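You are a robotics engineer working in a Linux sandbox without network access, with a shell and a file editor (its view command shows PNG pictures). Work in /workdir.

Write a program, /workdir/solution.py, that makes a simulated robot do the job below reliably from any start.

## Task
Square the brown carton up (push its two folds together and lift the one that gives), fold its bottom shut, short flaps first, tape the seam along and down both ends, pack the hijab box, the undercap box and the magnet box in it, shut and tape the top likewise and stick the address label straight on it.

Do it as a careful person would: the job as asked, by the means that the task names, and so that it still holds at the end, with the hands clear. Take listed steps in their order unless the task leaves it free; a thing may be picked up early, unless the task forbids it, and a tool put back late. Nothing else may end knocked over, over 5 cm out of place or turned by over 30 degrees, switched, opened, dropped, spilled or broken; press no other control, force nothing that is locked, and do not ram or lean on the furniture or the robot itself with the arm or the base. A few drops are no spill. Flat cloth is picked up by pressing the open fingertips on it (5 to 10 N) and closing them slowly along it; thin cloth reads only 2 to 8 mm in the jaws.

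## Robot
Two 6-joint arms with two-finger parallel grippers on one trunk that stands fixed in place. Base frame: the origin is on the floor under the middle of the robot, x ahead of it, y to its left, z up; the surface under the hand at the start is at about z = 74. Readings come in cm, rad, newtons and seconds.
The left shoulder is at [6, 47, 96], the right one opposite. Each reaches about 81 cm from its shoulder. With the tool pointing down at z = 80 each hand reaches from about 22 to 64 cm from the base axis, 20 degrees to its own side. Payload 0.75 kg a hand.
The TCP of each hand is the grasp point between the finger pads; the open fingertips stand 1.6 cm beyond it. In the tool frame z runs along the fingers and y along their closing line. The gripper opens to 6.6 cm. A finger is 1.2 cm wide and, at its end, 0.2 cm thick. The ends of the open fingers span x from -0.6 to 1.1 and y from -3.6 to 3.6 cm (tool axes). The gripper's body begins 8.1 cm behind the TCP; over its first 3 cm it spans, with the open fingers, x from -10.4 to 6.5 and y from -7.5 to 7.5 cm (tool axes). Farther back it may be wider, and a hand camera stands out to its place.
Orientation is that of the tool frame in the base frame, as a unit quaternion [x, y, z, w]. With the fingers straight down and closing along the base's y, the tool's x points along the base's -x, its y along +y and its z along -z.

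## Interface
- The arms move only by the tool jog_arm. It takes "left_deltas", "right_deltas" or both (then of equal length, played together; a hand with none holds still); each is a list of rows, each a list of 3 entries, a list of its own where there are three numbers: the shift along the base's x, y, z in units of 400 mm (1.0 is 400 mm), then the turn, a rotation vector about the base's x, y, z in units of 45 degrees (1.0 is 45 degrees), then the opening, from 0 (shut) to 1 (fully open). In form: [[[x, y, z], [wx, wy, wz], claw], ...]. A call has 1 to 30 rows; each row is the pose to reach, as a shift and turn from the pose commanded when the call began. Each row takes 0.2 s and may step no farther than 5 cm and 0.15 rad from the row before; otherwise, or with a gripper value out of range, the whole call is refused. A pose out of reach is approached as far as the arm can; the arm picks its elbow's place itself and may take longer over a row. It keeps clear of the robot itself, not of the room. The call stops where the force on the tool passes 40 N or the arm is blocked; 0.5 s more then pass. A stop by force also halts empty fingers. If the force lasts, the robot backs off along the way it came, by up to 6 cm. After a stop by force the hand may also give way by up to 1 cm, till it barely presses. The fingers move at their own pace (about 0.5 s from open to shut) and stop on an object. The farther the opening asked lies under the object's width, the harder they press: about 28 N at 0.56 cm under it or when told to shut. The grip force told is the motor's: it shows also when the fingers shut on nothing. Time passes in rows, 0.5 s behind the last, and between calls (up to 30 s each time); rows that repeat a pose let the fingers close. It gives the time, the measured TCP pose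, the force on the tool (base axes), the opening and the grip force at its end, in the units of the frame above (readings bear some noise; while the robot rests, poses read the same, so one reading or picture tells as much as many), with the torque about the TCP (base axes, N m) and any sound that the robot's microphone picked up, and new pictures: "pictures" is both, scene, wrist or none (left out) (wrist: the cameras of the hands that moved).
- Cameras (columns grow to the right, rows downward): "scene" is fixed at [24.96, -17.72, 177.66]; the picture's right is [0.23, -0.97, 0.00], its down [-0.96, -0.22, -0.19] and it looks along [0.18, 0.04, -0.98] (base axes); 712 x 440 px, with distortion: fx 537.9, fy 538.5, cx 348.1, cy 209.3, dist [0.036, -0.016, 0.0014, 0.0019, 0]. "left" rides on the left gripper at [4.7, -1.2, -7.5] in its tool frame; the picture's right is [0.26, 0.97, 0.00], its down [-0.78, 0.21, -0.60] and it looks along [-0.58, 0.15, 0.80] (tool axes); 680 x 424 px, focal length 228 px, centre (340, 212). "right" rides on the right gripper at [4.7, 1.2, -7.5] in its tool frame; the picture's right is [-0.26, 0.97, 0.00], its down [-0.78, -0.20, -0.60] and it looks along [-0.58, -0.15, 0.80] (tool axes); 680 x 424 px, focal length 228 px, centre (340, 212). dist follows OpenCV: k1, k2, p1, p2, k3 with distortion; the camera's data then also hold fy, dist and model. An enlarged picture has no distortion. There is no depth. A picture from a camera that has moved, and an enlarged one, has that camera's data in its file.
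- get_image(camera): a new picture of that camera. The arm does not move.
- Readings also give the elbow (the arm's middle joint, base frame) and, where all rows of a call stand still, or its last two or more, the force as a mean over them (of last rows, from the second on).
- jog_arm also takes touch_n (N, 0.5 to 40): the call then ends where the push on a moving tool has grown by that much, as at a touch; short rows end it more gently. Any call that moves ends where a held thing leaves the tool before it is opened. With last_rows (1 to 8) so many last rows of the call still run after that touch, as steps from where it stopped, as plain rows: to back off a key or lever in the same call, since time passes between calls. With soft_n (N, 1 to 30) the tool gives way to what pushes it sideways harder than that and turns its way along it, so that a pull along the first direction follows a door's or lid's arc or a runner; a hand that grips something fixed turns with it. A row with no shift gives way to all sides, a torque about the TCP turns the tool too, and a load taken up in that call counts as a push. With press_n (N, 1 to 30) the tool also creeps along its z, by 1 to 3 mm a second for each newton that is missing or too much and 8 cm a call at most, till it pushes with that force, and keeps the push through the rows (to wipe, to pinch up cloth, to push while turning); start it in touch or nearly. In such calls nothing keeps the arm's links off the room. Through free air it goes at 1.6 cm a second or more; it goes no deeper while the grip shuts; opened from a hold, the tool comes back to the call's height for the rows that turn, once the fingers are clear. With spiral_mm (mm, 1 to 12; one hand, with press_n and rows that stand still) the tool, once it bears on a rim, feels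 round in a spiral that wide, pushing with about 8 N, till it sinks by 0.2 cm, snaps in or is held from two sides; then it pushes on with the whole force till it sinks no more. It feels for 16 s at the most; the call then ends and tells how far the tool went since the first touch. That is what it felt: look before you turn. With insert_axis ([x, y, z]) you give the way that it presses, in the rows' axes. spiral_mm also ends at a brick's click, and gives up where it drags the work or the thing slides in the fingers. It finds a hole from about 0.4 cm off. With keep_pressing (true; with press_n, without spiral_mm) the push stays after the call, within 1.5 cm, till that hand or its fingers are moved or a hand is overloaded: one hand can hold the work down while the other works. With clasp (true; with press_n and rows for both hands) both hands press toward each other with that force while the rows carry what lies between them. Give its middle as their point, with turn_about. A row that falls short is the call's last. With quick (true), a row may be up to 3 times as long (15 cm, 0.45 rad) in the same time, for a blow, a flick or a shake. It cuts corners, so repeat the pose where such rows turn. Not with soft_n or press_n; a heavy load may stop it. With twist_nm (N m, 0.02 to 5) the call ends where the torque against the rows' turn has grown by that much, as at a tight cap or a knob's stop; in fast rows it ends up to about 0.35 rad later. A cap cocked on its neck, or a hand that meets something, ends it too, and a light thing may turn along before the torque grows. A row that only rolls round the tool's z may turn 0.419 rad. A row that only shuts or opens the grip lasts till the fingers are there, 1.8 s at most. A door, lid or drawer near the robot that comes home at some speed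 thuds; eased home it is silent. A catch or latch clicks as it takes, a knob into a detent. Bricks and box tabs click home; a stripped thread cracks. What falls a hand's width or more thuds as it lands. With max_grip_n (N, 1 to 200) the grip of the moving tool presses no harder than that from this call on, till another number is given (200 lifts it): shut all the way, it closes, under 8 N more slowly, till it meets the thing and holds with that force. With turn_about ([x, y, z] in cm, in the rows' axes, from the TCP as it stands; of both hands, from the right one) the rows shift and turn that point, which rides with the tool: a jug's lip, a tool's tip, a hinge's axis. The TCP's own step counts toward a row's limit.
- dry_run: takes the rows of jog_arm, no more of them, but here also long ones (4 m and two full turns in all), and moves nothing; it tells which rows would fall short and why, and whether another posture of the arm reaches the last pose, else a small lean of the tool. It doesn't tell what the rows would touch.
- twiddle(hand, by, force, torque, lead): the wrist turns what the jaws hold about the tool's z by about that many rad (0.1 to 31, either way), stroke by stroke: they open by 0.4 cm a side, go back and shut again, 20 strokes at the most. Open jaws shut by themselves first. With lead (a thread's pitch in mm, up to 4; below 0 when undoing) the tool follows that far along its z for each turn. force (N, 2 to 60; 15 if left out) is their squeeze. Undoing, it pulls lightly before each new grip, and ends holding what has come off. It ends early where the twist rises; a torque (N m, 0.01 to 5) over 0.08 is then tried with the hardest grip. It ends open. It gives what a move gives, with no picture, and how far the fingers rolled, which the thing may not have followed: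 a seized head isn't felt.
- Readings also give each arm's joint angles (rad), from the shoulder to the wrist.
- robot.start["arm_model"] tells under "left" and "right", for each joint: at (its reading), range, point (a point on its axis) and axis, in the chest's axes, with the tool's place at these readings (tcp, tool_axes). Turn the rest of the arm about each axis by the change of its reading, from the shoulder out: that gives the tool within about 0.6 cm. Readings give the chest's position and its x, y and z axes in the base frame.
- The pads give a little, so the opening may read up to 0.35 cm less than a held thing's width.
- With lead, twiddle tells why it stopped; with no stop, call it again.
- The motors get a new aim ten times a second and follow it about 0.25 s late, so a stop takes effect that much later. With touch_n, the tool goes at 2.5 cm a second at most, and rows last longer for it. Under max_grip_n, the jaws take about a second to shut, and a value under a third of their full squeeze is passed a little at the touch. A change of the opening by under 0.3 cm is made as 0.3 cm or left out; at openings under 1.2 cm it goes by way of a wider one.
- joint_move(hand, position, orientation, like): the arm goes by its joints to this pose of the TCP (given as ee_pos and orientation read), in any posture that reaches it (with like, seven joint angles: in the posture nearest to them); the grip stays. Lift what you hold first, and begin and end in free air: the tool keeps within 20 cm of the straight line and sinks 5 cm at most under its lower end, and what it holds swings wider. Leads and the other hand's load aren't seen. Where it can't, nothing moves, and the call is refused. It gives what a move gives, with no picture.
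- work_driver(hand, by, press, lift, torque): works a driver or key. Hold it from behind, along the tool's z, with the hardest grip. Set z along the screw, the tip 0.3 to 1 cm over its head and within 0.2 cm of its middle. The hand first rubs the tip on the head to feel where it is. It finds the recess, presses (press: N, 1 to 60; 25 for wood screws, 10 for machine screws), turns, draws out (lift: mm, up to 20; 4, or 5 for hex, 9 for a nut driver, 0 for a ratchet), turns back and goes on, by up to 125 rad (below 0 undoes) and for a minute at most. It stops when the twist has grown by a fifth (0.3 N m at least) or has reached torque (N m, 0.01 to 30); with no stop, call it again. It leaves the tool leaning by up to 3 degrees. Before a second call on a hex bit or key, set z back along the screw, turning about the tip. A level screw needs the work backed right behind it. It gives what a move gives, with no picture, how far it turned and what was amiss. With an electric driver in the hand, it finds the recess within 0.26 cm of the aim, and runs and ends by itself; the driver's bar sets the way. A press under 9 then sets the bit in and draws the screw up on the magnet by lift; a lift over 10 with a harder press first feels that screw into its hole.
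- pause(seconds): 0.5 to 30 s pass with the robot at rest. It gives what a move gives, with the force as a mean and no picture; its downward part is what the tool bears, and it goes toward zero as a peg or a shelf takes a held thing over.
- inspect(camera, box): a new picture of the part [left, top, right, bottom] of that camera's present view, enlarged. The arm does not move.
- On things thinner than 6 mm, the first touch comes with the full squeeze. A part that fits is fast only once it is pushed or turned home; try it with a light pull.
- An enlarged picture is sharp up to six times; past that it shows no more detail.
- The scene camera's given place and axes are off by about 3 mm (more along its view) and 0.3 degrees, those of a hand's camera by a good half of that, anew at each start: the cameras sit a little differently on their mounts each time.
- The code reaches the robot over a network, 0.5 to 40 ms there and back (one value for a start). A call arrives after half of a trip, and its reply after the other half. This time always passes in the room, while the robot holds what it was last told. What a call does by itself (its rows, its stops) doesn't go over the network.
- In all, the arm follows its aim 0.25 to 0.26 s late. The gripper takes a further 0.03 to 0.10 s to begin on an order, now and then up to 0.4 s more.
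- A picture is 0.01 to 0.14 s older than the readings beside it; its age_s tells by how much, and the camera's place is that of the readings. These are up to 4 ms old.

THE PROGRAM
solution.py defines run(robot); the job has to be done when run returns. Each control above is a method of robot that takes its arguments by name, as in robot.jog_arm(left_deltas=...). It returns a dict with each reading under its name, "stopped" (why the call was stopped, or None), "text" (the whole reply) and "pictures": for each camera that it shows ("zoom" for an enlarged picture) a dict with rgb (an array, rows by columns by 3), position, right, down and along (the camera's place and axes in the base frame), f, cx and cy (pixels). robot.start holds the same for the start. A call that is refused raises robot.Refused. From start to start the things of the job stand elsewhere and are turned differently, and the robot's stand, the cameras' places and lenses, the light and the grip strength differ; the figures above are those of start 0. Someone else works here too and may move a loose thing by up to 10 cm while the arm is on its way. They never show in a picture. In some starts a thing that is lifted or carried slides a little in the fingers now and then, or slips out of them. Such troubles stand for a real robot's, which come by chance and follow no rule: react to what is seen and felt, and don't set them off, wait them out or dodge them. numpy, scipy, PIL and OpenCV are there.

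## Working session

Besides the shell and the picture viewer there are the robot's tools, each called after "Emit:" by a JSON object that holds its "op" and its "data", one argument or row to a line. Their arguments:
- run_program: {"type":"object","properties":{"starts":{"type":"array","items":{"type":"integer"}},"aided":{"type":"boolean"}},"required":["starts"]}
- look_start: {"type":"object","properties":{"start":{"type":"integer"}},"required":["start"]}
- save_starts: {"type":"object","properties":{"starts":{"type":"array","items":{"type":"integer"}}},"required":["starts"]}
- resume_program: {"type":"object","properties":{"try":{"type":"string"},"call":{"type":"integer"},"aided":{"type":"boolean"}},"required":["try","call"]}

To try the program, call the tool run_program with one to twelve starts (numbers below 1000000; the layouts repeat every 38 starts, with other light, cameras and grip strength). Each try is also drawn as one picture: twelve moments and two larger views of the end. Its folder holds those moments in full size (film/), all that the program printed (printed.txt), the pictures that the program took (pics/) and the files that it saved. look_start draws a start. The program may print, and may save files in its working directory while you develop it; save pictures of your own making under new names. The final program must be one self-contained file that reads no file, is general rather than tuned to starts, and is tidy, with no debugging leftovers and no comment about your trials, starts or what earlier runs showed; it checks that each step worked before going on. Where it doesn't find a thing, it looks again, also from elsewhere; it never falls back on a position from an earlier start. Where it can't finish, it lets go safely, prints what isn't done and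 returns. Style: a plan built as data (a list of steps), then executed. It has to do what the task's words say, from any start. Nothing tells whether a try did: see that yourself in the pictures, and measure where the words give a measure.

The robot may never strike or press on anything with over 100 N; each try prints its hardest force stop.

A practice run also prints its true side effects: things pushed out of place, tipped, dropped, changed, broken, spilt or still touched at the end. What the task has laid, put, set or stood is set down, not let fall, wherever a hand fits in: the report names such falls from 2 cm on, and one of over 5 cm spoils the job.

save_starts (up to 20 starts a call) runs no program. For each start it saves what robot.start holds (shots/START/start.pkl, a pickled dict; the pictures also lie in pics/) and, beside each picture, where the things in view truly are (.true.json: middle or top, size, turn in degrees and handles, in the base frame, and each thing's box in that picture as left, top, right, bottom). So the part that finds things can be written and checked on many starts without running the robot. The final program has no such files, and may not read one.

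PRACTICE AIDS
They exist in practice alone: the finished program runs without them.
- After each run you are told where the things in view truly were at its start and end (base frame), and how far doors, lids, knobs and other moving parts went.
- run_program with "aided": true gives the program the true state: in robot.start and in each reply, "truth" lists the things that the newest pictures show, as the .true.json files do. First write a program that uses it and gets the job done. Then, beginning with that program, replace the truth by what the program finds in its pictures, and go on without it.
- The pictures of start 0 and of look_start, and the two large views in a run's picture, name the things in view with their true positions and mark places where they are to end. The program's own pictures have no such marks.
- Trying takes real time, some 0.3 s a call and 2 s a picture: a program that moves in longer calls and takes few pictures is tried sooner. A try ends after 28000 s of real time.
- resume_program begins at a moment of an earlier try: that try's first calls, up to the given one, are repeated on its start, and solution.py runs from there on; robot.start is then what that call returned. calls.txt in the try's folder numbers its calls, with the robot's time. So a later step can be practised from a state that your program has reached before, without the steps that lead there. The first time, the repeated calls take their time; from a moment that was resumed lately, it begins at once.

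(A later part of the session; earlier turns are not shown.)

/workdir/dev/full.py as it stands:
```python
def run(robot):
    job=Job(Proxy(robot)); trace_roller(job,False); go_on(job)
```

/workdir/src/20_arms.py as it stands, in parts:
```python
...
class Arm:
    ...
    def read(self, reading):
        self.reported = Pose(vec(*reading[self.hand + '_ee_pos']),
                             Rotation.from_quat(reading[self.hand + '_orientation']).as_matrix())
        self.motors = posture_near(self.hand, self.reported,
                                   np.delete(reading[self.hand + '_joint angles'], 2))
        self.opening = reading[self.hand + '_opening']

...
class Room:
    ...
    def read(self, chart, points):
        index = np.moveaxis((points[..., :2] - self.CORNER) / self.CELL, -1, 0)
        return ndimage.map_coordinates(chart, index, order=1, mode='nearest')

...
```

```bash
cd /workdir/dev; (python t31.py 0 9 12 > /tmp/a.txt &  python t31.py 15 16 31 37 > /tmp/b.txt; wait); cat /tmp/a.txt /tmp/b.txt; cd ..; cat src/60_tape.py; cat build.py
```

```text
 0 sq -17 nudge h [-10.   3.] | -8 -16 of [-10, -13, -16, -7] m28  h28  u0  26.6s
 9 sq -13 nudge m [-9.  5.] | -4 -10 of [-10, -13, -16, -7, -4] h0  u0  m0  13.2s
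12 sq -8 nudge m [-13.  -3.] | -6 -7 of [-7, -4] u0  h0  m15  17.7s
15 sq -13 nudge u [-11.   6.] | -4 -10 of [-10, -7, -4] h15  u15  20.5s
16 sq -17 nudge h [-7.  7.] | -6 -13 of [-10, -13, -16, -7] m15  h0  u0  14.2s
31 sq -16 nudge h [-1.  5.] | -8 -10 of [-10, -13, -7, -4] u0  h15  m0  28.9s
37 sq -17 nudge m [-3. -3.] | -4 -10 of [-10, -13, -16] u15  m0  h0  7.4s
# --------------------------------------------------------------------------------------------
# Taping
# --------------------------------------------------------------------------------------------

# The right hand's pose in the gun's axes as it takes the handle. Friction alone does not keep the
# heavy head up, so the gun is let tip between the fingers until its handle rests against the hand.
GUN_GRASP = Pose(vec(-3.4, -1.8, 2.3), lean(X, 7, 180))
GUN_HOLD = Pose(vec(-3.95, -1.8, 1.75), lean(X, 49, 180))
GUN_TOE = vec(16, 0, 0)
LOOSE_GRIP, FULL_GRIP = 10, 200
GUN_WEIGHT = 4.5
GUN_EXTENT = np.array([(along, across, up) for up in (0, 2 * GUN_MIDDLE) for along, across in
                       ((-15.5, -1.8), (-9, -1.8), (0, 5), (8, 5.5), (16, 0), (16, -6.5), (8, -6.5))])
ROLLER_RADIUS = 1.2
TAPE_WIDTH, TAIL = 4.8, 4.5

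# On the seam the gun leans toward the robot until the roller's near end bears right under the
# fingers. More upright, it would rock from one flap onto the other and stop laying tape.
SEAM_LEAN, WALL_LEAN = 12, 2

# The degrees by which the handle has twisted for each cm that it has forced the fingers apart.
PRYING = 35


def taping_place(job):
    x = max(37.0, job.room.edge + 7)
    return Place(x, np.interp(x, (37, 42), (-15.5, -14.5)), -47)


def tipping_path(place, slid=ZERO):
    """The right hand's way from the lying gun's handle up, with the gun's head left on the table.

    The gun is turned a little about the handle if the wrist needs that.
    """
    def path(twist):
        handle, axes = place.world(GUN_GRASP.p + slid), turn(Z, twist) @ place.axes
        spoke = GUN_GRASP.p + slid - GUN_TOE
        return [Pose(handle + axes @ (turn(Y, angle) @ spoke - spoke),
                     axes @ turn(Y, -min(13, angle / 2)) @ GUN_GRASP.R) for angle in range(0, 43, 7)]

    return max(map(path, (0, 3.5, -3.5, 7, -7)), key=lambda poses: min(0.0, best_posture('right', poses)[1]))


def holds_gun(job):
    return 1.5 < job.right.opening < 4.0


def note_gun_hold(job, hold):
    job.gun_hold = hold
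    roller, centre, extent = ((points - hold.p) @ hold.R for points in
                              (GUN_ROLLER, vec(2, 0, GUN_MIDDLE), GUN_EXTENT))
    job.right.carry(roller, GUN_WEIGHT, centre, extent)


def seen_gun_hold(view, pose):
    """The TCP's pose in the gun's axes for which handle and hub cover most red and least else, or None."""
    handle = np.vstack([slab((-10, -1.8), (-2.85, -0.75), GUN_MIDDLE + up) for up in (-1.3, 1.3)])
    red = ndimage.grey_closing(view.likeness(DEEP_RED)[::2, ::2], size=(9, 9)) - 0.5

    def merit(hold):
        mask = np.zeros(red.shape, np.uint8)
        for corners in (handle, lying_gun()[1]):
            pixels = np.clip(8 * view.project(seen_on(corners, hold, pose)), -1e5, 1e5)
            cv2.fillConvexPoly(mask, cv2.convexHull(pixels.astype(np.int32)), 1, shift=4)
        return float(red[mask > 0].sum()) / red.size

    hold, score = best_hold(GUN_HOLD, merit, range(-4, 3), (-1, 0, 1), np.arange(-15, 46, 7.5))
    return hold if score > 0.008 else None


def gun_sits_well(job, slide=1.3, swing=9):
    """Looks how the gun sits between the fingers. Tells whether it can be worked with like that."""
    hold = seen_gun_hold(job.wrist_view(job.right), job.right.pose) or job.gun_hold
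    log('   gun hold', hold is not job.gun_hold, rnd(hold.p - GUN_HOLD.p), rnd(np.degrees(rotvec(hold.R @ GUN_HOLD.R.T))[1]), job.right.opening)
    note_gun_hold(job, hold)
    return holds_gun(job) and same_hold(hold, GUN_HOLD, slide, swing)


def take_gun(job):
    body, arm = job.body, job.right
    for tried in range(5):
        find_gun(job)
        path = tipping_path(job.gun)
        body.reach(arm, moved(path[0], 14 * Z)._replace(grip=0.9), *path)
        body.shift(arm, -7 * Z)
        body.settle(arm)
        seen = fit_gun(job.wrist_view(arm), job.gun, 2.5, 10)
        if seen and seen.near(job.gun, 1.5 + 0.15 * tried, 10, 360):
            body.go(arm, path[0], speed=1.5)
            body.settle(arm)
            body.go(arm, Pose(grip=0), hold=14, max_grip_n=LOOSE_GRIP)
            note_gun_hold(job, GUN_HOLD)
            job.gun_home = job.gun_home or job.gun
            body.go(arm, *path, speed=1, hold=3, may_stop=True)
            body.go(arm, Pose(), hold=3, max_grip_n=FULL_GRIP)
            if gun_sits_well(job):
                body.shift(arm, 9 * Z - 6 * X, speed=2)
                return
            if not holds_gun(job):
                leave_gun(job)
            elif job.gun.near(job.gun_home, 3, 15, 360):
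                lay_gun_down(job, job.gun)
            else:
                body.shift(arm, 5 * Z, speed=1.5)
                put_gun_back(job)
        else:
            body.shift(arm, 10 * Z)
    raise Trouble('the tape gun does not come up')


def lay_gun_down(job, place):
    """Sets the gun's head on the table, lets it swing flat between the fingers and lets go."""
    body, arm = job.body, job.right
    path = tipping_path(place, job.gun_hold.p - GUN_HOLD.p)[::-1]
    body.go(arm, *path[:3], speed=1, may_stop=True)
    body.go(arm, *path[3:], speed=1, may_stop=True, max_grip_n=LOOSE_GRIP)
    job.gun = place
    leave_gun(job)


def leave_gun(job):
    body, arm = job.body, job.right
    arm.empty()
    job.gun_hold = None
    body.go(arm, arm.pose, Pose(grip=0.9), hold=2, max_grip_n=FULL_GRIP)
    body.go(arm, moved(arm.goal, -8 * arm.goal.R[:, 2]), moved(arm.goal, 20 * Z))


def put_gun_back(job):
    """Lays the gun down where it was taken from."""
    body, arm, path = job.body, job.right, tipping_path(job.gun_home)[::-1]
    body.reach(arm, moved(path[0], 9 * Z - 6 * X), *path)
    gun_sits_well(job)
    body.go(arm, moved(path[0], 2 * Z), speed=2)
    body.settle(arm)
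    lay_gun_down(job, job.gun_home)


def tidy_gun_away(job):
    """Sees to it that the gun lies where it was taken from."""
    for _ in range(3):
        find_gun(job)
        if job.gun.near(job.gun_home, 3, 15, 360):
            job.gun_home = None
            return
        take_gun(job)
        put_gun_back(job)
    raise Trouble('the tape gun is not back in its place')


class Roller:
    """The gun's roller, feeling its way over the carton.

    Points are in the carton's axes, from the middle of its top.
    """

    def __init__(self, job):
        self.job, self.arm, self.place, self.top = job, job.right, job.carton, job.rim + 0.2
        self.handle, self.twist, self.sense, self.cuts = self.arm.opening, 0.0, 1, 0
        self.take_face(X, 4.5, WALL_LEAN)

    def take_face(self, normal, force, leaning):
        """Sets the face to roll on next, and the force and the sideways lean to do that with."""
        self.normal, self.wanted, self.push, self.leaning, self.lead = normal, force, force - 1, leaning, ZERO

    def pose(self, tilt, point, push=ZERO):
        """The pose that puts the roller at a point, with the gun upright and its top tilted ahead."""
        place = self.place
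        axes = turn(place.u, self.leaning) @ turn(place.n, -tilt) @ np.column_stack([-Z, place.u, -place.n])
        return self.arm.at(place.world(point + self.top * Z), axes @ self.job.gun_hold.R, 0,
                           place.axes @ push)

    def force(self):
        return self.arm.force(free=self.place.n) @ self.place.axes

    def note_twist(self):
        """Follows the handle as the load twists it between the fingers. The first wall twists it ahead."""
        pried = PRYING * max(0.0, self.arm.opening - self.handle)
        if self.normal[0] < 1 and pried < 1.2:
            self.sense = -1
        self.arm.point = turn(self.job.gun_hold.R[2], self.sense * pried - self.twist) @ self.arm.point
        self.twist = self.sense * pried

    def at(self):
        return self.place.local(self.arm.place()) - self.top * Z

    def learn(self, error):
        """Notes that the roller is farther than it was taken to be by that much."""
        self.arm.point = self.arm.point + self.place.axes @ error @ self.arm.pose.R

    def go(self, tilt, point, push=ZERO):
        self.job.body.go(self.arm, self.pose(tilt, point + self.lead, push), speed=1.2, spin=0.06)
        self.cuts += self.job.body.heard.count('snap')
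        if not holds_gun(self.job):
            raise Trouble('the tape gun has slipped out of the fingers')
        self.note_twist()
        return point - self.at()

    def hover(self, tilt, point):
        """Comes to a point in the air, against the pull of the tape."""
        for _ in range(4):
            off = self.go(tilt, point)
            self.lead = np.clip(self.lead + 0.8 * off, -2.5, 2.5)
            if norm(off) < 0.5:
                return

    def sight(self):
        """Learns how far aside the roller is from the tape that runs to it, as the scene camera shows it."""
        along, across, up = self.at()
        guess = self.place.shifted(along, across)
        band = plate(vec(-ROLLER_RADIUS, -TAPE_WIDTH / 2, self.top + up),
                     vec(-ROLLER_RADIUS, TAPE_WIDTH / 2, self.top + up), vec(4.7, 0, 3))
        rims = [band[[0, 1]], band[[1, 2]], band[[3, 0]]]
        seen, score = Edges(self.job.zoom(guess.at(2, 0, self.top), 9)).fit(rims, guess, 3, 3)
        log('   sight score', round(score, 2), rnd(guess.local(seen.at())), round(seen.yaw - guess.yaw, 1))
        if score > 0.4:
            self.learn(guess.local(seen.at()) * Y)

    def press(self, tilt, point):
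        """Rolls on to a point on the face, never back, and presses on it as hard as the fingers allow.

        The roller is steered toward the near side only: the other way, the gun would fold between the fingers.
        """
        normal, ahead, cuts = self.normal, np.cross(self.normal, Y), self.cuts
        self.lead = self.lead - (self.lead @ normal) * normal
        for _ in range(5):
            point = point + max(0.0, (self.at() - point) @ ahead) * ahead
            off, force = self.go(tilt, point, -self.push * normal), self.force() @ normal
            deep, give = off @ normal, self.arm.give(self.place.axes @ normal)
            self.lead = np.clip(self.lead + 0.6 * (off - deep * normal), -2.5, (2.5, self.lead[1], 2.5))
            self.lead -= min(0.0, self.lead @ ahead) * ahead
            bears = force > 0.45 * self.wanted or self.twist * normal[0] > 1
            if self.cuts > cuts:
                return
            if not bears:
                self.learn(0.6 * normal)
                continue
            missing = min(self.wanted - force, (6 - abs(self.twist)) / 2)
            self.learn(np.clip(deep, -0.6, 0.6) * normal)
            self.push = float(np.clip(self.push + missing - np.clip(deep, -0.6, 0.6) / give,
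                                      0.7 * self.wanted, 1.5 * self.wanted))
            if missing < 0.25 * self.wanted and norm(off) < 1.2:
                return
        if not bears:
            raise Trouble('the tape gun does not bear on the carton')
        if norm(off) > 2.5:
            raise Trouble('the tape gun is caught on the carton')

    def roll_off(self, tilt, up):
        """Rolls on along the top until the roller sinks over its edge, which tells where that is."""
        for along in np.arange(1 - END, -3.5 - END, -1):
            if self.go(tilt, vec(along, -0.3, up), -0.75 * self.push * Z)[2] > 0.35:
                self.place = self.place.shifted(np.clip(self.at()[0] + END + 0.8, -1.8, 1.2))
                return


def easiest(hand, options):
    """The first of these paths that an arm follows easily, or else the easiest."""
    return max(options, key=lambda path: min(0.05, best_posture(hand, path)[1]))


def holding_paths(place, top):
    """The left hand's ways onto both long flaps near their end, and from there onto the far one."""
    def path(first, second):
        both, far = place.at(-6.5, 0, top), place.at(-3, 5.9, top)
        ahead, aside = lean(place.u, first), lean(heading(place.yaw - 55), second)
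        return [tip_at(both + 12 * Z - 3 * place.u, ahead, 1), tip_at(both, ahead, 1),
                tip_at(both + 5 * Z - 3 * place.u, ahead, 0),
                tip_at(far + 5 * Z - 6 * place.u + 2 * place.n, aside, 0), tip_at(far, aside, 0)]

    return easiest('left', [path(*tilts) for tilts in ((45, 50), (45, 56), (45, 62), (30, 35), (20, 20))])


def press_down(job, arm, pose, force):
    job.body.go(arm, moved(pose, 1.5 * Z)._replace(push=-4 * Z), speed=1.5)
    job.body.go(arm, pose._replace(push=-force * Z), speed=1)


def run_tape(job):
    """Holds the long flaps shut and draws one strip up one end, along the seam and down the other."""
    body, left, right, roller = job.body, job.left, job.right, Roller(job)
    holding, out = holding_paths(job.carton, roller.top), END + ROLLER_RADIUS
    riding = ROLLER_RADIUS + TAPE_WIDTH / 2 * sin_cos(SEAM_LEAN)[0]
    body.reach(left, *holding)
    confirm_carton(job)
    body.go(left, moved(holding[1], 7.5 * Z))
    body.settle(left)
    press_down(job, left, holding[1], 10)
    body.reach(right, *(roller.pose(tilt, vec(along, 0, up)) for tilt, along, up in (
        (-32, out + 3, 5), (-32, out, -TAIL), (3, 8, 1.2), (3, -9, 1.2), (56, -out, 1.2), (32, -out, -TAIL))))
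    if not gun_sits_well(job, 2.2, 14):
        raise Trouble('the tape gun has slid in the fingers')
    roller.hover(-32, vec(out + 3, 0, 1))
    roller.sight()
    roller.hover(-32, vec(out + 2.2, 0, -TAIL))
    for up in (-TAIL, -3.2, -1.4):
        roller.press(-32, vec(out, 0, up))
    roller.take_face(Z, 7.5, SEAM_LEAN)
    roller.go(-28, vec(out + 0.3, 0.3, 3))
    roller.hover(0, vec(END - 3, 0.6, 3))
    for along, across in ((END - 3, 0.6), (5.5, 0.3), (2.8, 0.1)):
        roller.press(3, vec(along, across, riding))
    body.go(left, moved(holding[1], Z)._replace(push=ZERO), *holding[2:4], moved(holding[4], 3 * Z))
    body.settle(left)
    press_down(job, left, holding[4], 10)
    for along in np.linspace(0, 2.2 - END, 4):
        roller.press(3, vec(along, along / 30, riding))
    roller.roll_off(3, riding)
    roller.take_face(-X, 4.8, WALL_LEAN)
    roller.go(10, vec(-out - 1.5, 0, 3))
    roller.hover(50, vec(-out - 1.5, 0, 2))
    roller.hover(56, vec(-out - 1.5, 0, -2.5))
    cuts = roller.cuts
    for tilt, up in ((56, -2.5), (55, -4), (53, -5.2), (46, -5.7), (39, -6), (33, -6.3), (28, -6.5)):
        roller.press(tilt, vec(-out, 0, up))
        if roller.cuts > cuts:
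            break
    roller.go(tilt, roller.at() - 2.5 * X)
    body.shift(right, 14 * Z, speed=2)
    body.go(left, moved(holding[4], Z)._replace(push=ZERO), moved(holding[3], 4 * Z))
    job.stand_clear(arms=[left])
    job.flaps = SHUT


def tape_signs(view, place, line):
    """Along a line on the carton: where its middle is more orange than the card to both sides,
    where it is glossy, and where the dark line of a bare seam shows."""
    def colours(across):
        points = place.world(line + np.multiply.outer(across, Y)[:, None])
        return np.stack([view.sample(view.log[..., channel], points) for channel in range(3)])

    middle = colours(np.linspace(-1.3, 1.3, 53))
    red, green, blue = np.median(middle, axis=1, keepdims=True) - colours(vec(-4.8, 4.8))
    groove = ndimage.grey_closing(middle[0], size=(15, 1)) - middle[0]
    glossy = (red > -0.03) & (np.abs([red, green, blue]).max(axis=0) > 0.06)
    return (red - blue > 0.14).all(axis=0), glossy.all(axis=0), groove.max(axis=0) > 0.07


def tape_round_end(view, place, rim, side):
    """Tells whether tape runs unbroken from the top round an end's edge and down its wall."""
    edge = vec(side * END, 0, rim + 0.2)
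    orange, glossy, seam = tape_signs(view, place, np.linspace(edge - 4 * side * X, edge, 20))
    wall = tape_signs(view, place, np.linspace(edge - 0.7 * Z, edge - 3 * Z, 12))[0]
    log('   tape end', *(''.join('.#'[int(c)] for c in x) for x in (orange | glossy, seam, wall)))
    return (seam & ~orange & ~glossy).mean() < 0.18 and wall.mean() > 0.6


def tape_down_ends(job):
    """Looks at both ends with the hands' cameras. Tells whether tape runs down them."""
    place = job.carton

    def looking(side):
        ways = [heading(bearing(side * place.u) + swing) for swing in (0, 20, -20, 40, -40)]
        return easiest('left' if side > 0 else 'right', [
            [tip_at(place.at(-side * END, 0, job.rim + 5) - 7 * way, lean(way, 30), 1)] for way in ways])[0]

    job.body.travel([each_side(job, looking)])
    job.body.settle(job.left, job.right)
    return all(tape_round_end(job.wrist_view(arm), place, job.rim, MIRROR[arm.hand]) for arm in job.body.arms)


def tape_on_seam(view, place, rim):
    orange, glossy, seam = tape_signs(view, place, np.linspace((1.5 - END, 0, rim + 0.2),
                                                               (END - 1.5, 0, rim + 0.2), 40))
    log('   tape', *(''.join('.#'[int(c)] for c in x) for x in (orange | glossy, seam)))
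    return (orange | glossy).mean() > 0.3 and seam.mean() < 0.06


def is_taped(job):
    find_carton(job)
    return tape_on_seam(job.zoom(job.carton.at(up=job.rim), 15), job.carton, job.rim) and tape_down_ends(job)


def tape_seam(job):
    if job.flaps == SHUT and is_taped(job):
        return
    job.flaps = AJAR
    shift_carton(job, taping_place(job), 1.5, 3)
    take_gun(job)
    run_tape(job)
    put_gun_back(job)
    if not is_taped(job):
        raise Trouble('the tape does not cover the seam and both ends')
#!/usr/bin/env python3
"""build.py final | dev FILE"""
import sys,glob
src='\n\n'.join(open(f).read().rstrip('\n')+'\n' for f in sorted(glob.glob('/workdir/src/[0-9]*.py')))
if sys.argv[1]=='dev':
    src+='\n\n'+open('/workdir/dev/harness.py').read()+'\n\n'+open(sys.argv[2]).read()
open('/workdir/solution.py','w').write(src); compile(src,'solution.py','exec'); print(len(src.split('\n')),'lines')
```

```bash
cd /workdir; python - <<'E'
import glob,re,collections
D=collections.defaultdict(list)
for f in sorted(glob.glob('runs/1[6-9]*/printed.txt')):
    m=re.search(r'runs/(\d+)_start(\d+)',f); t=open(f).read()
    if 'ALL DONE' in t or 'All done' in t: D[int(m[2])%38].append(m[1]+'+')
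    elif 'UNDONE' in t: D[int(m[2])%38].append(m[1]+'-')
print('; '.join(f'{k}:'+','.join(D[k]) for k in range(38)))
E
sed -n 1,60p dev/harness.py | cut -c1-220
```

```text
0:190-; 1:174-,188+; 2:; 3:174+,175-,176-; 4:; 5:160-,161-,188+; 6:; 7:174-,181-,188+; 8:174+; 9:; 10:; 11:; 12:163-,188+; 13:; 14:190+; 15:185-,188-,189-,190-; 16:163-,170-,171-,188+,190+; 17:; 18:; 19:; 20:; 21:163+; 22:163+; 23:163+; 24:163-,188-,190+,190+; 25:163-,165-,188+,190+; 26:174-,185+,190-; 27:174+; 28:174+,190+; 29:174+; 30:185-,188+; 31:; 32:185+; 33:185-,186-; 34:185+; 35:185+,190+; 36:185+; 37:163-,167-,168-,188-,190-,190-,191+
import pickle,time,json,sys,traceback,os,glob
np.set_printoptions(precision=2, suppress=True, linewidth=160)
LOGF=None
def log(*a):
    global LOGF
    LOGF=LOGF or open('log.txt','w'); print(*a,file=LOGF,flush=True)
class Proxy:
    def __init__(s,robot,calls=0): s._r=robot; s.start=robot.start; s.Refused=robot.Refused; s.calls=calls; s.truth={}; s.time=robot.start.get('time',0); s._note(robot.start)
    def _note(s,r):
        if r.get('truth'):
            s.newest=r['truth']
            for t in r['truth']: s.truth[t['name']]=dict(t,call=s.calls)
        s.time=r.get('time',s.time)
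    def __getattr__(s,name):
        f=getattr(s._r,name)
        def call(**k):
            s.calls+=1; r=f(**k); s._note(r)
            x=' | '.join(l for l in r['text'].split('\n') if l and not l.startswith(('time','left_','right_','chest','left joints allow','right joints allow','stop')))
            if k.get('max_grip_n') and 'right_deltas' in k: log('   grip',r['right_gripper_force'],r['right_opening'])
            if name in('jog_arm','joint_move','pause') and (r.get('stopped') or x): log(f'   !! call {s.calls}',r.get('stopped') or '',x[:200])
            return r
        return call
def pack_state(o):
    return o
def save_job(job,tag):
    r=job.robot; job.robot=job.body.robot=None; wm=job.body.__dict__.pop('move',None)
    mod=sys.modules.get(Job.__module__)
    try:
        import io
        class P(pickle.Pickler):
            def persistent_id(s,o):
                if isinstance(o,type) and globals().get(o.__name__) is o and o.__module__==Job.__module__: return o.__name__
                if callable(o) and getattr(o,'__name__',None) and globals().get(o.__name__) is o and getattr(o,'__module__',None)==Job.__module__: return o.__name__
        with open(f'state_{tag}.pkl','wb') as f: P(f).dump((r.calls,job))
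    finally:
        job.robot=job.body.robot=r
        if wm: job.body.move=wm
    log(f'== saved {tag} call {r.calls} t={r.time:.0f}')
def load_job(robot,run,tag):
    class U(pickle.Unpickler):
        def persistent_load(s,n): return globals()[n]
    d=sorted(glob.glob(f'/workdir/runs/{run}*'))[0]
    calls,job=U(open(f'{d}/state_{tag}.pkl','rb')).load()
    job.robot=job.body.robot=Proxy(robot,calls); return job
def tr(job,name):
    return job.robot.truth.get(name)

def truth_carton(job):
    o={t['name'][13:] or 'front wall':t for t in job.robot.newest if t['name'].startswith('brown') and 'centre' in t}
    ang={''.join(w[0] for w in k.split()):round(t['now']) for k,t in o.items() if 'now' in t}
    P=None; f=o.get('front wall')
    if f and f['centre'][2]<75: P=Place(*f['centre'][:2],f['yaw'])
    elif f and job.carton:
        yaw=job.carton.yaw+wrap(f['yaw']-job.carton.yaw,180); c=vec(*f['centre']); n=heading(yaw+90)
        P=Place(*(c+n*7.55*np.sign((job.carton.at()-c)@n))[:2],yaw)
    return P,ang,f and (f['centre'][2],f['tilt'])
def spy(name,show):
    f=globals()[name]
    def g(*a,**k):
        t=time.time(); r=f(*a,**k); log('  ',name,show(r,*a),f'{time.time()-t:.1f}s'); return r
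```

```bash
cd /workdir; python build.py dev dev/full.py; cp -r src src_bak16
```

```text
3205 lines
```

Emit:
{"op": "run_program", "data": {
  "starts": [114,116,118,120,123,124,125,127,129,131,132,145],
  "aided": true
}}

```text
start 114: the program ran to its end; ended at 1377 s after 734 calls; force stops 0; side effects: none; picture: runs/192_start114/film.png
truly, at the start (base frame, cm): hijab box middle [48.5, -4.2, 75.9], turned 1.0 degrees; brown carton inside top [41.9, -24.9, 81.8], turned -86.0 degrees; undercap box middle [34.2, 6.2, 75.7], turned -29.0 degrees; magnet box middle [33.9, 18.7, 75.3], turned 44.0 degrees; address label middle [56.4, 12.7, 81.5], turned -126.0 degrees; brown carton front bottom flap middle [37.5, -25.2, 74.2], turned to 0.0 degrees (shut 90.0, open 0.0); brown carton left bottom flap middle [37.7, -21.7, 74.8], turned to 0.0 degrees (shut 90.0, open 0.0); brown carton back bottom flap middle [38.6, -40.2, 75.1], turned to 0.0 degrees (shut 90.0, open 0.0); brown carton left wall middle [46.1, -21.1, 74.8], turned to 2.0 degrees (shut 90.0, open 0.0); brown carton back wall middle [47.5, -39.6, 75.1], turned to 178.0 degrees (shut 90.0, open 0.0); brown carton left top flap middle [54.6, -20.5, 74.8], turned to 0.0 degrees (shut 90.0, open 0.0); brown carton front top flap middle [55.3, -24.0, 74.2], turned to 0.0 degrees (shut 90.0, open 0.0); brown carton back top flap middle [56.3, -38.9, 75.1], turned to 0.0 degrees (shut 90.0, open 0.0); rung bracket middle [32.5, 25.5, 76.1], turned -94.0 degrees; rung bracket middle [38.3, 25.5, 76.1], turned -90.0 degrees; rung bracket middle [44.1, 25.5, 76.1], turned -86.0 degrees
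truly, at the end (base frame, cm): brown carton middle [42.7, -10.2, 79.2], turned -46.0 degrees; address label middle [39.2, -13.6, 84.6], turned -135.0 degrees; rung bracket middle [32.5, 25.5, 76.1], turned -94.0 degrees; rung bracket middle [38.3, 25.5, 76.1], turned -90.0 degrees; rung middle [46.5, 35.5, 75.9], turned 0.0 degrees; rung middle [46.5, 40.3, 75.9], turned 0.0 degrees; rung middle [46.5, 30.7, 75.9], turned 0.0 degrees; rung bracket middle [44.1, 25.5, 76.1], turned -86.0 degrees; rung rest middle [46.5, 35.5, 75.0], turned -90.0 degrees; red tape gun middle [50.4, -58.6, 76.9], turned 20.0 degrees; rung bracket middle [49.9, 25.5, 76.1], turned -94.0 degrees; brown carton right top flap middle [42.4, -21.1, 83.7], turned to 93.2 degrees (shut 90.0, open 0.0); brown carton back top flap middle [34.8, -18.6, 84.3], turned to 89.7 degrees (shut 90.0, open 0.0); brown carton back wall middle [32.1, -21.2, 79.2], turned to 92.3 degrees (shut 90.0, open 0.0); brown carton right wall middle [45.1, -23.8, 79.2], turned to 87.7 degrees (shut 90.0, open 0.0); rung bracket middle [55.7, 25.5, 76.1], turned -90.0 degrees
truly, parts that move: brown carton front bottom flap turns from 90 (shut) to 0 (open) degrees: 0 at the start, -1.5 to 90.5 on the way, 90 at the end; brown carton left bottom flap turns from 90 (shut) to 0 (open) degrees: 0 at the start, 0 to 155.5 on the way, 89.7 at the end; brown carton back bottom flap turns from 90 (shut) to 0 (open) degrees: 0 at the start, -1.5 to 90.4 on the way, 90 at the end; brown carton left wall turns from 90 (shut) to 0 (open) degrees: 2 at the start, 2 to 135 on the way, 87.7 at the end; brown carton back wall turns from 90 (shut) to 0 (open) degrees: 178 at the start, 45 to 178 on the way, 92.3 at the end; brown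 carton left top flap turns from 90 (shut) to 0 (open) degrees: 0 at the start, -1.4 to 154.1 on the way, 93 at the end; brown carton front top flap turns from 90 (shut) to 0 (open) degrees: 0 at the start, -74 to 90.4 on the way, 89.5 at the end; brown carton back top flap turns from 90 (shut) to 0 (open) degrees: 0 at the start, -74.1 to 90.4 on the way, 89.7 at the end
ALL DONE

start 116: the program ran to its end; ended at 1297 s after 684 calls; force stops 0; side effects: none; picture: runs/192_start116/film.png
truly, at the start (base frame, cm): brown carton middle [36.6, -14.4, 74.2], turned -84.0 degrees; hijab box middle [52.5, 5.6, 75.9], turned 5.0 degrees; brown carton inside top [32.1, -14.9, 81.8], turned -84.0 degrees; undercap box middle [34.7, 27.2, 75.7], turned 76.0 degrees; magnet box middle [38.1, 14.2, 75.3], turned 115.0 degrees; address label middle [53.0, 20.3, 81.5], turned -111.0 degrees; brown carton left wall middle [36.2, -10.9, 74.8], turned to 2.0 degrees (shut 90.0, open 0.0); brown carton back wall middle [38.1, -29.3, 75.1], turned to 178.0 degrees (shut 90.0, open 0.0); brown carton front bottom flap middle [27.7, -15.3, 74.2], turned to 0.0 degrees (shut 90.0, open 0.0); brown carton left bottom flap middle [27.8, -11.8, 74.8], turned to 0.0 degrees (shut 90.0, open 0.0); brown carton front top flap middle [45.4, -13.5, 74.2], turned to 0.0 degrees (shut 90.0, open 0.0); brown carton left top flap middle [44.7, -10.1, 74.8], turned to 0.0 degrees (shut 90.0, open 0.0); brown carton back bottom flap middle [29.3, -30.3, 75.1], turned to 0.0 degrees (shut 90.0, open 0.0); brown carton back top flap middle [47.0, -28.4, 75.1], turned to 0.0 degrees (shut 90.0, open 0.0); rung bracket middle [32.5, 35.5, 76.1], turned -94.0 degrees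; label feeder middle [55.4, 19.3, 77.7], turned -111.0 degrees
truly, at the end (base frame, cm): brown carton middle [42.4, -10.2, 79.2], turned -47.0 degrees; address label middle [39.2, -13.8, 84.5], turned -135.0 degrees; rung bracket middle [32.5, 35.5, 76.1], turned -94.0 degrees; rung bracket middle [38.3, 35.5, 76.1], turned -90.0 degrees; rung bracket middle [44.1, 35.5, 76.1], turned -86.0 degrees; rung middle [46.5, 40.7, 75.9], turned 0.0 degrees; rung middle [46.5, 45.5, 75.9], turned 0.0 degrees; rung bracket middle [49.9, 35.5, 76.1], turned -94.0 degrees; rung rest middle [46.5, 45.5, 75.0], turned -90.0 degrees; rung middle [46.5, 50.3, 75.9], turned 0.0 degrees; rung bracket middle [55.7, 35.5, 76.1], turned -90.0 degrees; red tape gun middle [51.0, -48.0, 76.9], turned 5.0 degrees; label feeder middle [55.4, 19.3, 77.7], turned -111.0 degrees
truly, parts that move: brown carton left wall turns from 90 (shut) to 0 (open) degrees: 2 at the start, 2 to 135 on the way, 87.5 at the end; brown carton back wall turns from 90 (shut) to 0 (open) degrees: 178 at the start, 45 to 178 on the way, 92.5 at the end; brown carton front bottom flap turns from 90 (shut) to 0 (open) degrees: 0 at the start, -1.5 to 90.5 on the way, 90 at the end; brown carton left bottom flap turns from 90 (shut) to 0 (open) degrees: 0 at the start, 0 to 154.7 on the way, 90.3 at the end; brown carton front top flap turns from 90 (shut) to 0 (open) degrees: 0 at the start, -73.4 to 90.4 on the way, 90.1 at the end; brown carton left top flap turns from 90 (shut) to 0 (open) degrees: 0 at the start, 0 to 151.6 on the way, 91.6 at the end; brown carton back bottom flap turns from 90 (shut) to 0 (open) degrees: 0 at the start, -1.5 to 90.6 on the way, 90 at the end; brown carton back top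 flap turns from 90 (shut) to 0 (open) degrees: 0 at the start, -72 to 90.4 on the way, 90.1 at the end
ALL DONE

start 118: the program ran to its end; ended at 1278 s after 664 calls; force stops 0; side effects: none; picture: runs/192_start118/film.png
truly, at the start (base frame, cm): brown carton middle [46.0, -6.6, 74.2], turned -78.0 degrees; hijab box middle [39.3, 20.2, 75.9], turned -77.0 degrees; brown carton inside top [41.6, -7.6, 81.8], turned -78.0 degrees; undercap box middle [55.9, 15.4, 75.7], turned -165.0 degrees; magnet box middle [43.9, 33.8, 75.3], turned 28.0 degrees; address label middle [54.8, 30.6, 81.5], turned -94.0 degrees; brown carton left bottom flap middle [36.9, -5.0, 74.8], turned to 0.0 degrees (shut 90.0, open 0.0); brown carton front bottom flap middle [37.3, -8.5, 74.2], turned to 0.0 degrees (shut 90.0, open 0.0); brown carton left wall middle [45.2, -3.2, 74.8], turned to 2.0 degrees (shut 90.0, open 0.0); brown carton back bottom flap middle [40.4, -23.2, 75.1], turned to 0.0 degrees (shut 90.0, open 0.0); brown carton back wall middle [49.1, -21.3, 75.1], turned to 178.0 degrees (shut 90.0, open 0.0); brown carton left top flap middle [53.5, -1.4, 74.8], turned to 0.0 degrees (shut 90.0, open 0.0); rung bracket middle [38.3, 40.5, 76.1], turned -90.0 degrees; rung bracket middle [32.5, 40.5, 76.1], turned -94.0 degrees; label feeder middle [57.4, 30.5, 77.7], turned -94.0 degrees; brown carton front top flap middle [54.7, -4.8, 74.2], turned to 0.0 degrees (shut 90.0, open 0.0)
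truly, at the end (base frame, cm): brown carton middle [42.8, -10.6, 79.3], turned -45.0 degrees; address label middle [39.6, -13.7, 84.5], turned -135.0 degrees; rung bracket middle [38.3, 40.5, 76.1], turned -90.0 degrees; brown carton back top flap middle [35.1, -19.2, 84.3], turned to 90.0 degrees (shut 90.0, open 0.0); brown carton right top flap middle [42.7, -21.6, 83.8], turned to 91.9 degrees (shut 90.0, open 0.0); rung bracket middle [44.1, 40.5, 76.1], turned -86.0 degrees; brown carton back wall middle [32.4, -21.9, 79.2], turned to 92.5 degrees (shut 90.0, open 0.0); rung middle [46.5, 45.7, 75.9], turned 0.0 degrees; rung middle [46.5, 50.5, 75.9], turned 0.0 degrees; brown carton right wall middle [45.5, -24.2, 79.2], turned to 87.5 degrees (shut 90.0, open 0.0); rung bracket middle [49.9, 40.5, 76.1], turned -94.0 degrees; rung rest middle [46.5, 50.5, 75.0], turned -90.0 degrees; rung middle [46.5, 55.3, 75.9], turned 0.0 degrees; red tape gun middle [51.4, -42.4, 76.9], turned 21.0 degrees; brown carton front top flap middle [40.1, -13.3, 84.3], turned to 90.1 degrees (shut 90.0, open 0.0); brown carton left top flap middle [32.5, -11.0, 83.8], turned to 92.3 degrees (shut 90.0, open 0.0)
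truly, parts that move: brown carton left bottom flap turns from 90 (shut) to 0 (open) degrees: 0 at the start, 0 to 152.3 on the way, 89.7 at the end; brown carton front bottom flap turns from 90 (shut) to 0 (open) degrees: 0 at the start, -1.5 to 90.4 on the way, 90 at the end; brown carton left wall turns from 90 (shut) to 0 (open) degrees: 2 at the start, 2 to 135 on the way, 87.5 at the end; brown carton back bottom flap turns from 90 (shut) to 0 (open) degrees: 0 at the start, -1.5 to 90.4 on the way, 90 at the end; brown carton back wall turns from 90 (shut) to 0 (open) degrees: 178 at the start, 45 to 178 on the way, 92.5 at the end; brown carton left top flap turns from 90 (shut) to 0 (open) degrees: 0 at the start, 0 to 152.5 on the way, 92.3 at the end; brown carton front top flap turns from 90 (shut) to 0 (open) degrees: 0 at the start, -69.8 to 90.4 on the way, 90.1 at the end; brown carton back top flap turns from 90 (shut) to 0 (open) degrees: 0 at the start, -73.8 to 90.4 on the way, 90 at the end
ALL DONE

start 120: the program ran to its end; ended at 1332 s after 706 calls; force stops 0; side effects: none; picture: runs/192_start120/film.png
truly, at the start (base frame, cm): hijab box middle [41.7, 1.1, 75.9], turned 2.0 degrees; brown carton inside top [39.6, -17.8, 81.8], turned -94.0 degrees; undercap box middle [35.1, 8.3, 75.7], turned 3.0 degrees; magnet box middle [36.0, 23.7, 75.3], turned -159.0 degrees; address label middle [51.5, 20.5, 81.5], turned -80.0 degrees; brown carton left bottom flap middle [35.8, -14.0, 74.8], turned to 0.0 degrees (shut 90.0, open 0.0); brown carton front bottom flap middle [35.2, -17.5, 74.2], turned to 0.0 degrees (shut 90.0, open 0.0); brown carton left wall middle [44.3, -14.6, 74.8], turned to 2.0 degrees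 (shut 90.0, open 0.0); brown carton back bottom flap middle [34.1, -32.4, 75.1], turned to 0.0 degrees (shut 90.0, open 0.0); brown carton back wall middle [42.9, -33.1, 75.1], turned to 178.0 degrees (shut 90.0, open 0.0); brown carton left top flap middle [52.8, -15.3, 74.8], turned to 0.0 degrees (shut 90.0, open 0.0); brown carton front top flap middle [52.9, -18.8, 74.2], turned to 0.0 degrees (shut 90.0, open 0.0); brown carton back top flap middle [51.8, -33.8, 75.1], turned to 0.0 degrees (shut 90.0, open 0.0); leaflet middle [71.5, -22.3, 87.3], turned -85.0 degrees; rung bracket middle [32.5, 30.5, 76.1], turned -94.0 degrees; rung bracket middle [38.3, 30.5, 76.1], turned -90.0 degrees
truly, at the end (base frame, cm): brown carton middle [42.2, -10.1, 79.2], turned -47.0 degrees; address label middle [38.3, -14.0, 84.5], turned -138.0 degrees; rung bracket middle [32.5, 30.5, 76.1], turned -94.0 degrees; rung bracket middle [38.3, 30.5, 76.1], turned -90.0 degrees; rung bracket middle [44.1, 30.5, 76.1], turned -86.0 degrees; rung middle [46.5, 35.7, 75.9], turned 0.0 degrees; rung middle [46.5, 40.5, 75.9], turned 0.0 degrees; rung middle [46.5, 45.3, 75.9], turned 0.0 degrees; rung rest middle [46.5, 40.5, 75.0], turned -90.0 degrees; rung bracket middle [49.9, 30.5, 76.1], turned -94.0 degrees; rung bracket middle [55.7, 30.5, 76.1], turned -90.0 degrees; label feeder middle [54.1, 21.0, 77.7], turned -80.0 degrees; red tape gun middle [56.1, -54.6, 76.9], turned 2.0 degrees
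truly, parts that move: brown carton left bottom flap turns from 90 (shut) to 0 (open) degrees: 0 at the start, 0 to 156.2 on the way, 90.9 at the end; brown carton front bottom flap turns from 90 (shut) to 0 (open) degrees: 0 at the start, -1.5 to 90.5 on the way, 90 at the end; brown carton left wall turns from 90 (shut) to 0 (open) degrees: 2 at the start, 2 to 135 on the way, 87.6 at the end; brown carton back bottom flap turns from 90 (shut) to 0 (open) degrees: 0 at the start, -1.4 to 90.4 on the way, 90 at the end; brown carton back wall turns from 90 (shut) to 0 (open) degrees: 178 at the start, 45 to 178 on the way, 92.4 at the end; brown carton left top flap turns from 90 (shut) to 0 (open) degrees: 0 at the start, 0 to 153.4 on the way, 92.8 at the end; brown carton front top flap turns from 90 (shut) to 0 (open) degrees: 0 at the start, -76.8 to 90.4 on the way, 90.1 at the end; brown carton back top flap turns from 90 (shut) to 0 (open) degrees: 0 at the start, -73.4 to 90.4 on the way, 90 at the end
Trying to pack the hijab box: the fingers do not get round the hijab box.
ALL DONE

start 123: the program ran to its end; ended at 1459 s after 790 calls; force stops 0; side effects: none; picture: runs/192_start123/film.png
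truly, at the start (base frame, cm): brown carton middle [44.0, -10.5, 74.2], turned -90.0 degrees; hijab box middle [40.2, 25.1, 75.9], turned -7.0 degrees; brown carton inside top [39.5, -10.5, 81.8], turned -90.0 degrees; undercap box middle [36.0, 16.8, 75.7], turned -3.0 degrees; magnet box middle [49.4, 4.8, 75.3], turned -105.0 degrees; address label middle [56.0, 19.0, 81.5], turned -90.0 degrees; label feeder middle [58.6, 19.0, 77.7], turned -90.0 degrees; rung bracket middle [38.3, 35.5, 76.1], turned -90.0 degrees; rung bracket middle [32.5, 35.5, 76.1], turned -94.0 degrees; rung bracket middle [44.1, 35.5, 76.1], turned -86.0 degrees; brown carton left bottom flap middle [35.5, -7.0, 74.8], turned to 0.0 degrees (shut 90.0, open 0.0); brown carton front bottom flap middle [35.1, -10.5, 74.2], turned to 0.0 degrees (shut 90.0, open 0.0); brown carton left wall middle [44.0, -7.0, 74.8], turned to 2.0 degrees (shut 90.0, open 0.0); rung middle [46.5, 40.7, 75.9], turned 0.0 degrees; rung bracket middle [55.7, 35.5, 76.1], turned -90.0 degrees; brown carton back bottom flap middle [35.1, -25.5, 75.1], turned to 0.0 degrees (shut 90.0, open 0.0)
truly, at the end (base frame, cm): brown carton middle [42.9, -10.5, 79.2], turned -46.0 degrees; address label middle [39.9, -14.6, 84.5], turned -136.0 degrees; rung bracket middle [32.5, 35.5, 76.1], turned -94.0 degrees; rung bracket middle [38.3, 35.5, 76.1], turned -90.0 degrees; rung bracket middle [44.1, 35.5, 76.1], turned -86.0 degrees; rung middle [46.5, 40.7, 75.9], turned 0.0 degrees; rung middle [46.5, 45.5, 75.9], turned 0.0 degrees; rung bracket middle [49.9, 35.5, 76.1], turned -94.0 degrees; rung rest middle [46.5, 45.5, 75.0], turned -90.0 degrees; rung middle [46.5, 50.3, 75.9], turned 0.0 degrees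; red tape gun middle [48.7, -52.0, 76.9], turned 15.0 degrees; rung bracket middle [55.7, 35.5, 76.1], turned -90.0 degrees
truly, parts that move: brown carton left bottom flap turns from 90 (shut) to 0 (open) degrees: 0 at the start, 0 to 155.5 on the way, 90 at the end; brown carton front bottom flap turns from 90 (shut) to 0 (open) degrees: 0 at the start, -1.5 to 90.4 on the way, 90 at the end; brown carton left wall turns from 90 (shut) to 0 (open) degrees: 2 at the start, 2 to 135 on the way, 87.7 at the end; brown carton back bottom flap turns from 90 (shut) to 0 (open) degrees: 0 at the start, -1.4 to 90.5 on the way, 90 at the end; brown carton left top flap turns from 90 (shut) to 0 (open) degrees: 0 at the start, 0 to 155 on the way, 89.8 at the end; brown carton front top flap turns from 90 (shut) to 0 (open) degrees: 0 at the start, -77.2 to 90.4 on the way, 90.1 at the end; brown carton back wall turns from 90 (shut) to 0 (open) degrees: 178 at the start, 45 to 178 on the way, 92.3 at the end; brown carton back top flap turns from 90 (shut) to 0 (open) degrees: 0 at the start, -69.4 to 90.4 on the way, 90.1 at the end
Trying to pack the undercap box: the undercap box does not come up.
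ALL DONE

start 124: the program ran to its end; ended at 1319 s after 711 calls; force stops 0; side effects: none; picture: runs/192_start124/film.png
truly, at the start (base frame, cm): brown carton middle [38.9, -12.4, 74.2], turned -86.0 degrees; hijab box middle [44.0, 14.5, 75.9], turned -120.0 degrees; brown carton inside top [34.4, -12.6, 81.8], turned -86.0 degrees; undercap box middle [31.1, 13.8, 75.7], turned 18.0 degrees; magnet box middle [38.8, 28.4, 75.3], turned 109.0 degrees; address label middle [57.0, 12.6, 81.5], turned -98.0 degrees; brown carton left bottom flap middle [30.2, -9.4, 74.8], turned to 0.0 degrees (shut 90.0, open 0.0); brown carton front bottom flap middle [30.0, -12.9, 74.2], turned to 0.0 degrees (shut 90.0, open 0.0); brown carton left wall middle [38.6, -8.8, 74.8], turned to 2.0 degrees (shut 90.0, open 0.0); brown carton left top flap middle [47.1, -8.3, 74.8], turned to 0.0 degrees (shut 90.0, open 0.0); brown carton back bottom flap middle [31.0, -27.9, 75.1], turned to 0.0 degrees (shut 90.0, open 0.0); brown carton back wall middle [39.8, -27.3, 75.1], turned to 178.0 degrees (shut 90.0, open 0.0); brown carton front top flap middle [47.7, -11.8, 74.2], turned to 0.0 degrees (shut 90.0, open 0.0); brown carton back top flap middle [48.7, -26.7, 75.1], turned to 0.0 degrees (shut 90.0, open 0.0); rung bracket middle [32.5, 35.5, 76.1], turned -94.0 degrees; rung bracket middle [38.3, 35.5, 76.1], turned -90.0 degrees
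truly, at the end (base frame, cm): brown carton middle [43.0, -10.1, 79.2], turned -48.0 degrees; address label middle [40.3, -12.7, 84.5], turned -139.0 degrees; rung bracket middle [32.5, 35.5, 76.1], turned -94.0 degrees; rung bracket middle [38.3, 35.5, 76.1], turned -90.0 degrees; brown carton back top flap middle [34.8, -18.2, 84.3], turned to 89.9 degrees (shut 90.0, open 0.0); brown carton right top flap middle [42.3, -21.0, 83.7], turned to 92.7 degrees (shut 90.0, open 0.0); rung bracket middle [44.1, 35.5, 76.1], turned -86.0 degrees; rung middle [46.5, 40.7, 75.9], turned 0.0 degrees; rung middle [46.5, 45.5, 75.9], turned 0.0 degrees; brown carton back wall middle [31.9, -20.8, 79.3], turned to 92.4 degrees (shut 90.0, open 0.0); rung middle [46.5, 50.3, 75.9], turned 0.0 degrees; brown carton right wall middle [44.9, -23.7, 79.2], turned to 87.6 degrees (shut 90.0, open 0.0); rung rest middle [46.5, 45.5, 75.0], turned -90.0 degrees; red tape gun middle [49.5, -47.7, 76.9], turned 20.0 degrees; rung bracket middle [49.9, 35.5, 76.1], turned -94.0 degrees; brown carton front top flap middle [40.1, -12.6, 84.3], turned to 90.1 degrees (shut 90.0, open 0.0)
truly, parts that move: brown carton left bottom flap turns from 90 (shut) to 0 (open) degrees: 0 at the start, 0 to 157.7 on the way, 89.8 at the end; brown carton front bottom flap turns from 90 (shut) to 0 (open) degrees: 0 at the start, -1.5 to 90.5 on the way, 90 at the end; brown carton left wall turns from 90 (shut) to 0 (open) degrees: 2 at the start, 2 to 135 on the way, 87.6 at the end; brown carton left top flap turns from 90 (shut) to 0 (open) degrees: 0 at the start, 0 to 155.3 on the way, 93.6 at the end; brown carton back bottom flap turns from 90 (shut) to 0 (open) degrees: 0 at the start,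 -1.5 to 90.5 on the way, 90 at the end; brown carton back wall turns from 90 (shut) to 0 (open) degrees: 178 at the start, 45 to 178 on the way, 92.4 at the end; brown carton front top flap turns from 90 (shut) to 0 (open) degrees: 0 at the start, -87.6 to 90.4 on the way, 90.1 at the end; brown carton back top flap turns from 90 (shut) to 0 (open) degrees: 0 at the start, -70.4 to 90.4 on the way, 89.9 at the end
ALL DONE

start 125: the program ran to its end; ended at 730 s after 315 calls; force stops 0; side effects: none; picture: runs/192_start125/film.png
truly, at the start (base frame, cm): brown carton middle [41.6, -6.8, 74.2], turned -58.0 degrees; hijab box middle [44.3, 21.5, 75.9], turned -99.0 degrees; brown carton inside top [37.8, -9.1, 81.8], turned -58.0 degrees; undercap box middle [32.9, 17.1, 75.7], turned 25.0 degrees; magnet box middle [38.8, 38.4, 75.3], turned -69.0 degrees; address label middle [64.2, 25.5, 81.5], turned -115.0 degrees; brown carton left bottom flap middle [32.5, -8.3, 74.8], turned to 0.0 degrees (shut 90.0, open 0.0); brown carton front bottom flap middle [34.0, -11.5, 74.2], turned to 0.0 degrees (shut 90.0, open 0.0); brown carton left wall middle [39.7, -3.8, 74.8], turned to 2.0 degrees (shut 90.0, open 0.0); brown carton left top flap middle [46.9, 0.7, 74.8], turned to 0.0 degrees (shut 90.0, open 0.0); brown carton front top flap middle [49.1, -2.1, 74.2], turned to 0.0 degrees (shut 90.0, open 0.0); brown carton back bottom flap middle [42.0, -24.2, 75.1], turned to 0.0 degrees (shut 90.0, open 0.0); rung bracket middle [44.1, 45.5, 76.1], turned -86.0 degrees; rung bracket middle [38.3, 45.5, 76.1], turned -90.0 degrees; rung bracket middle [49.9, 45.5, 76.1], turned -94.0 degrees; label feeder middle [66.5, 24.4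, 77.7], turned -115.0 degrees
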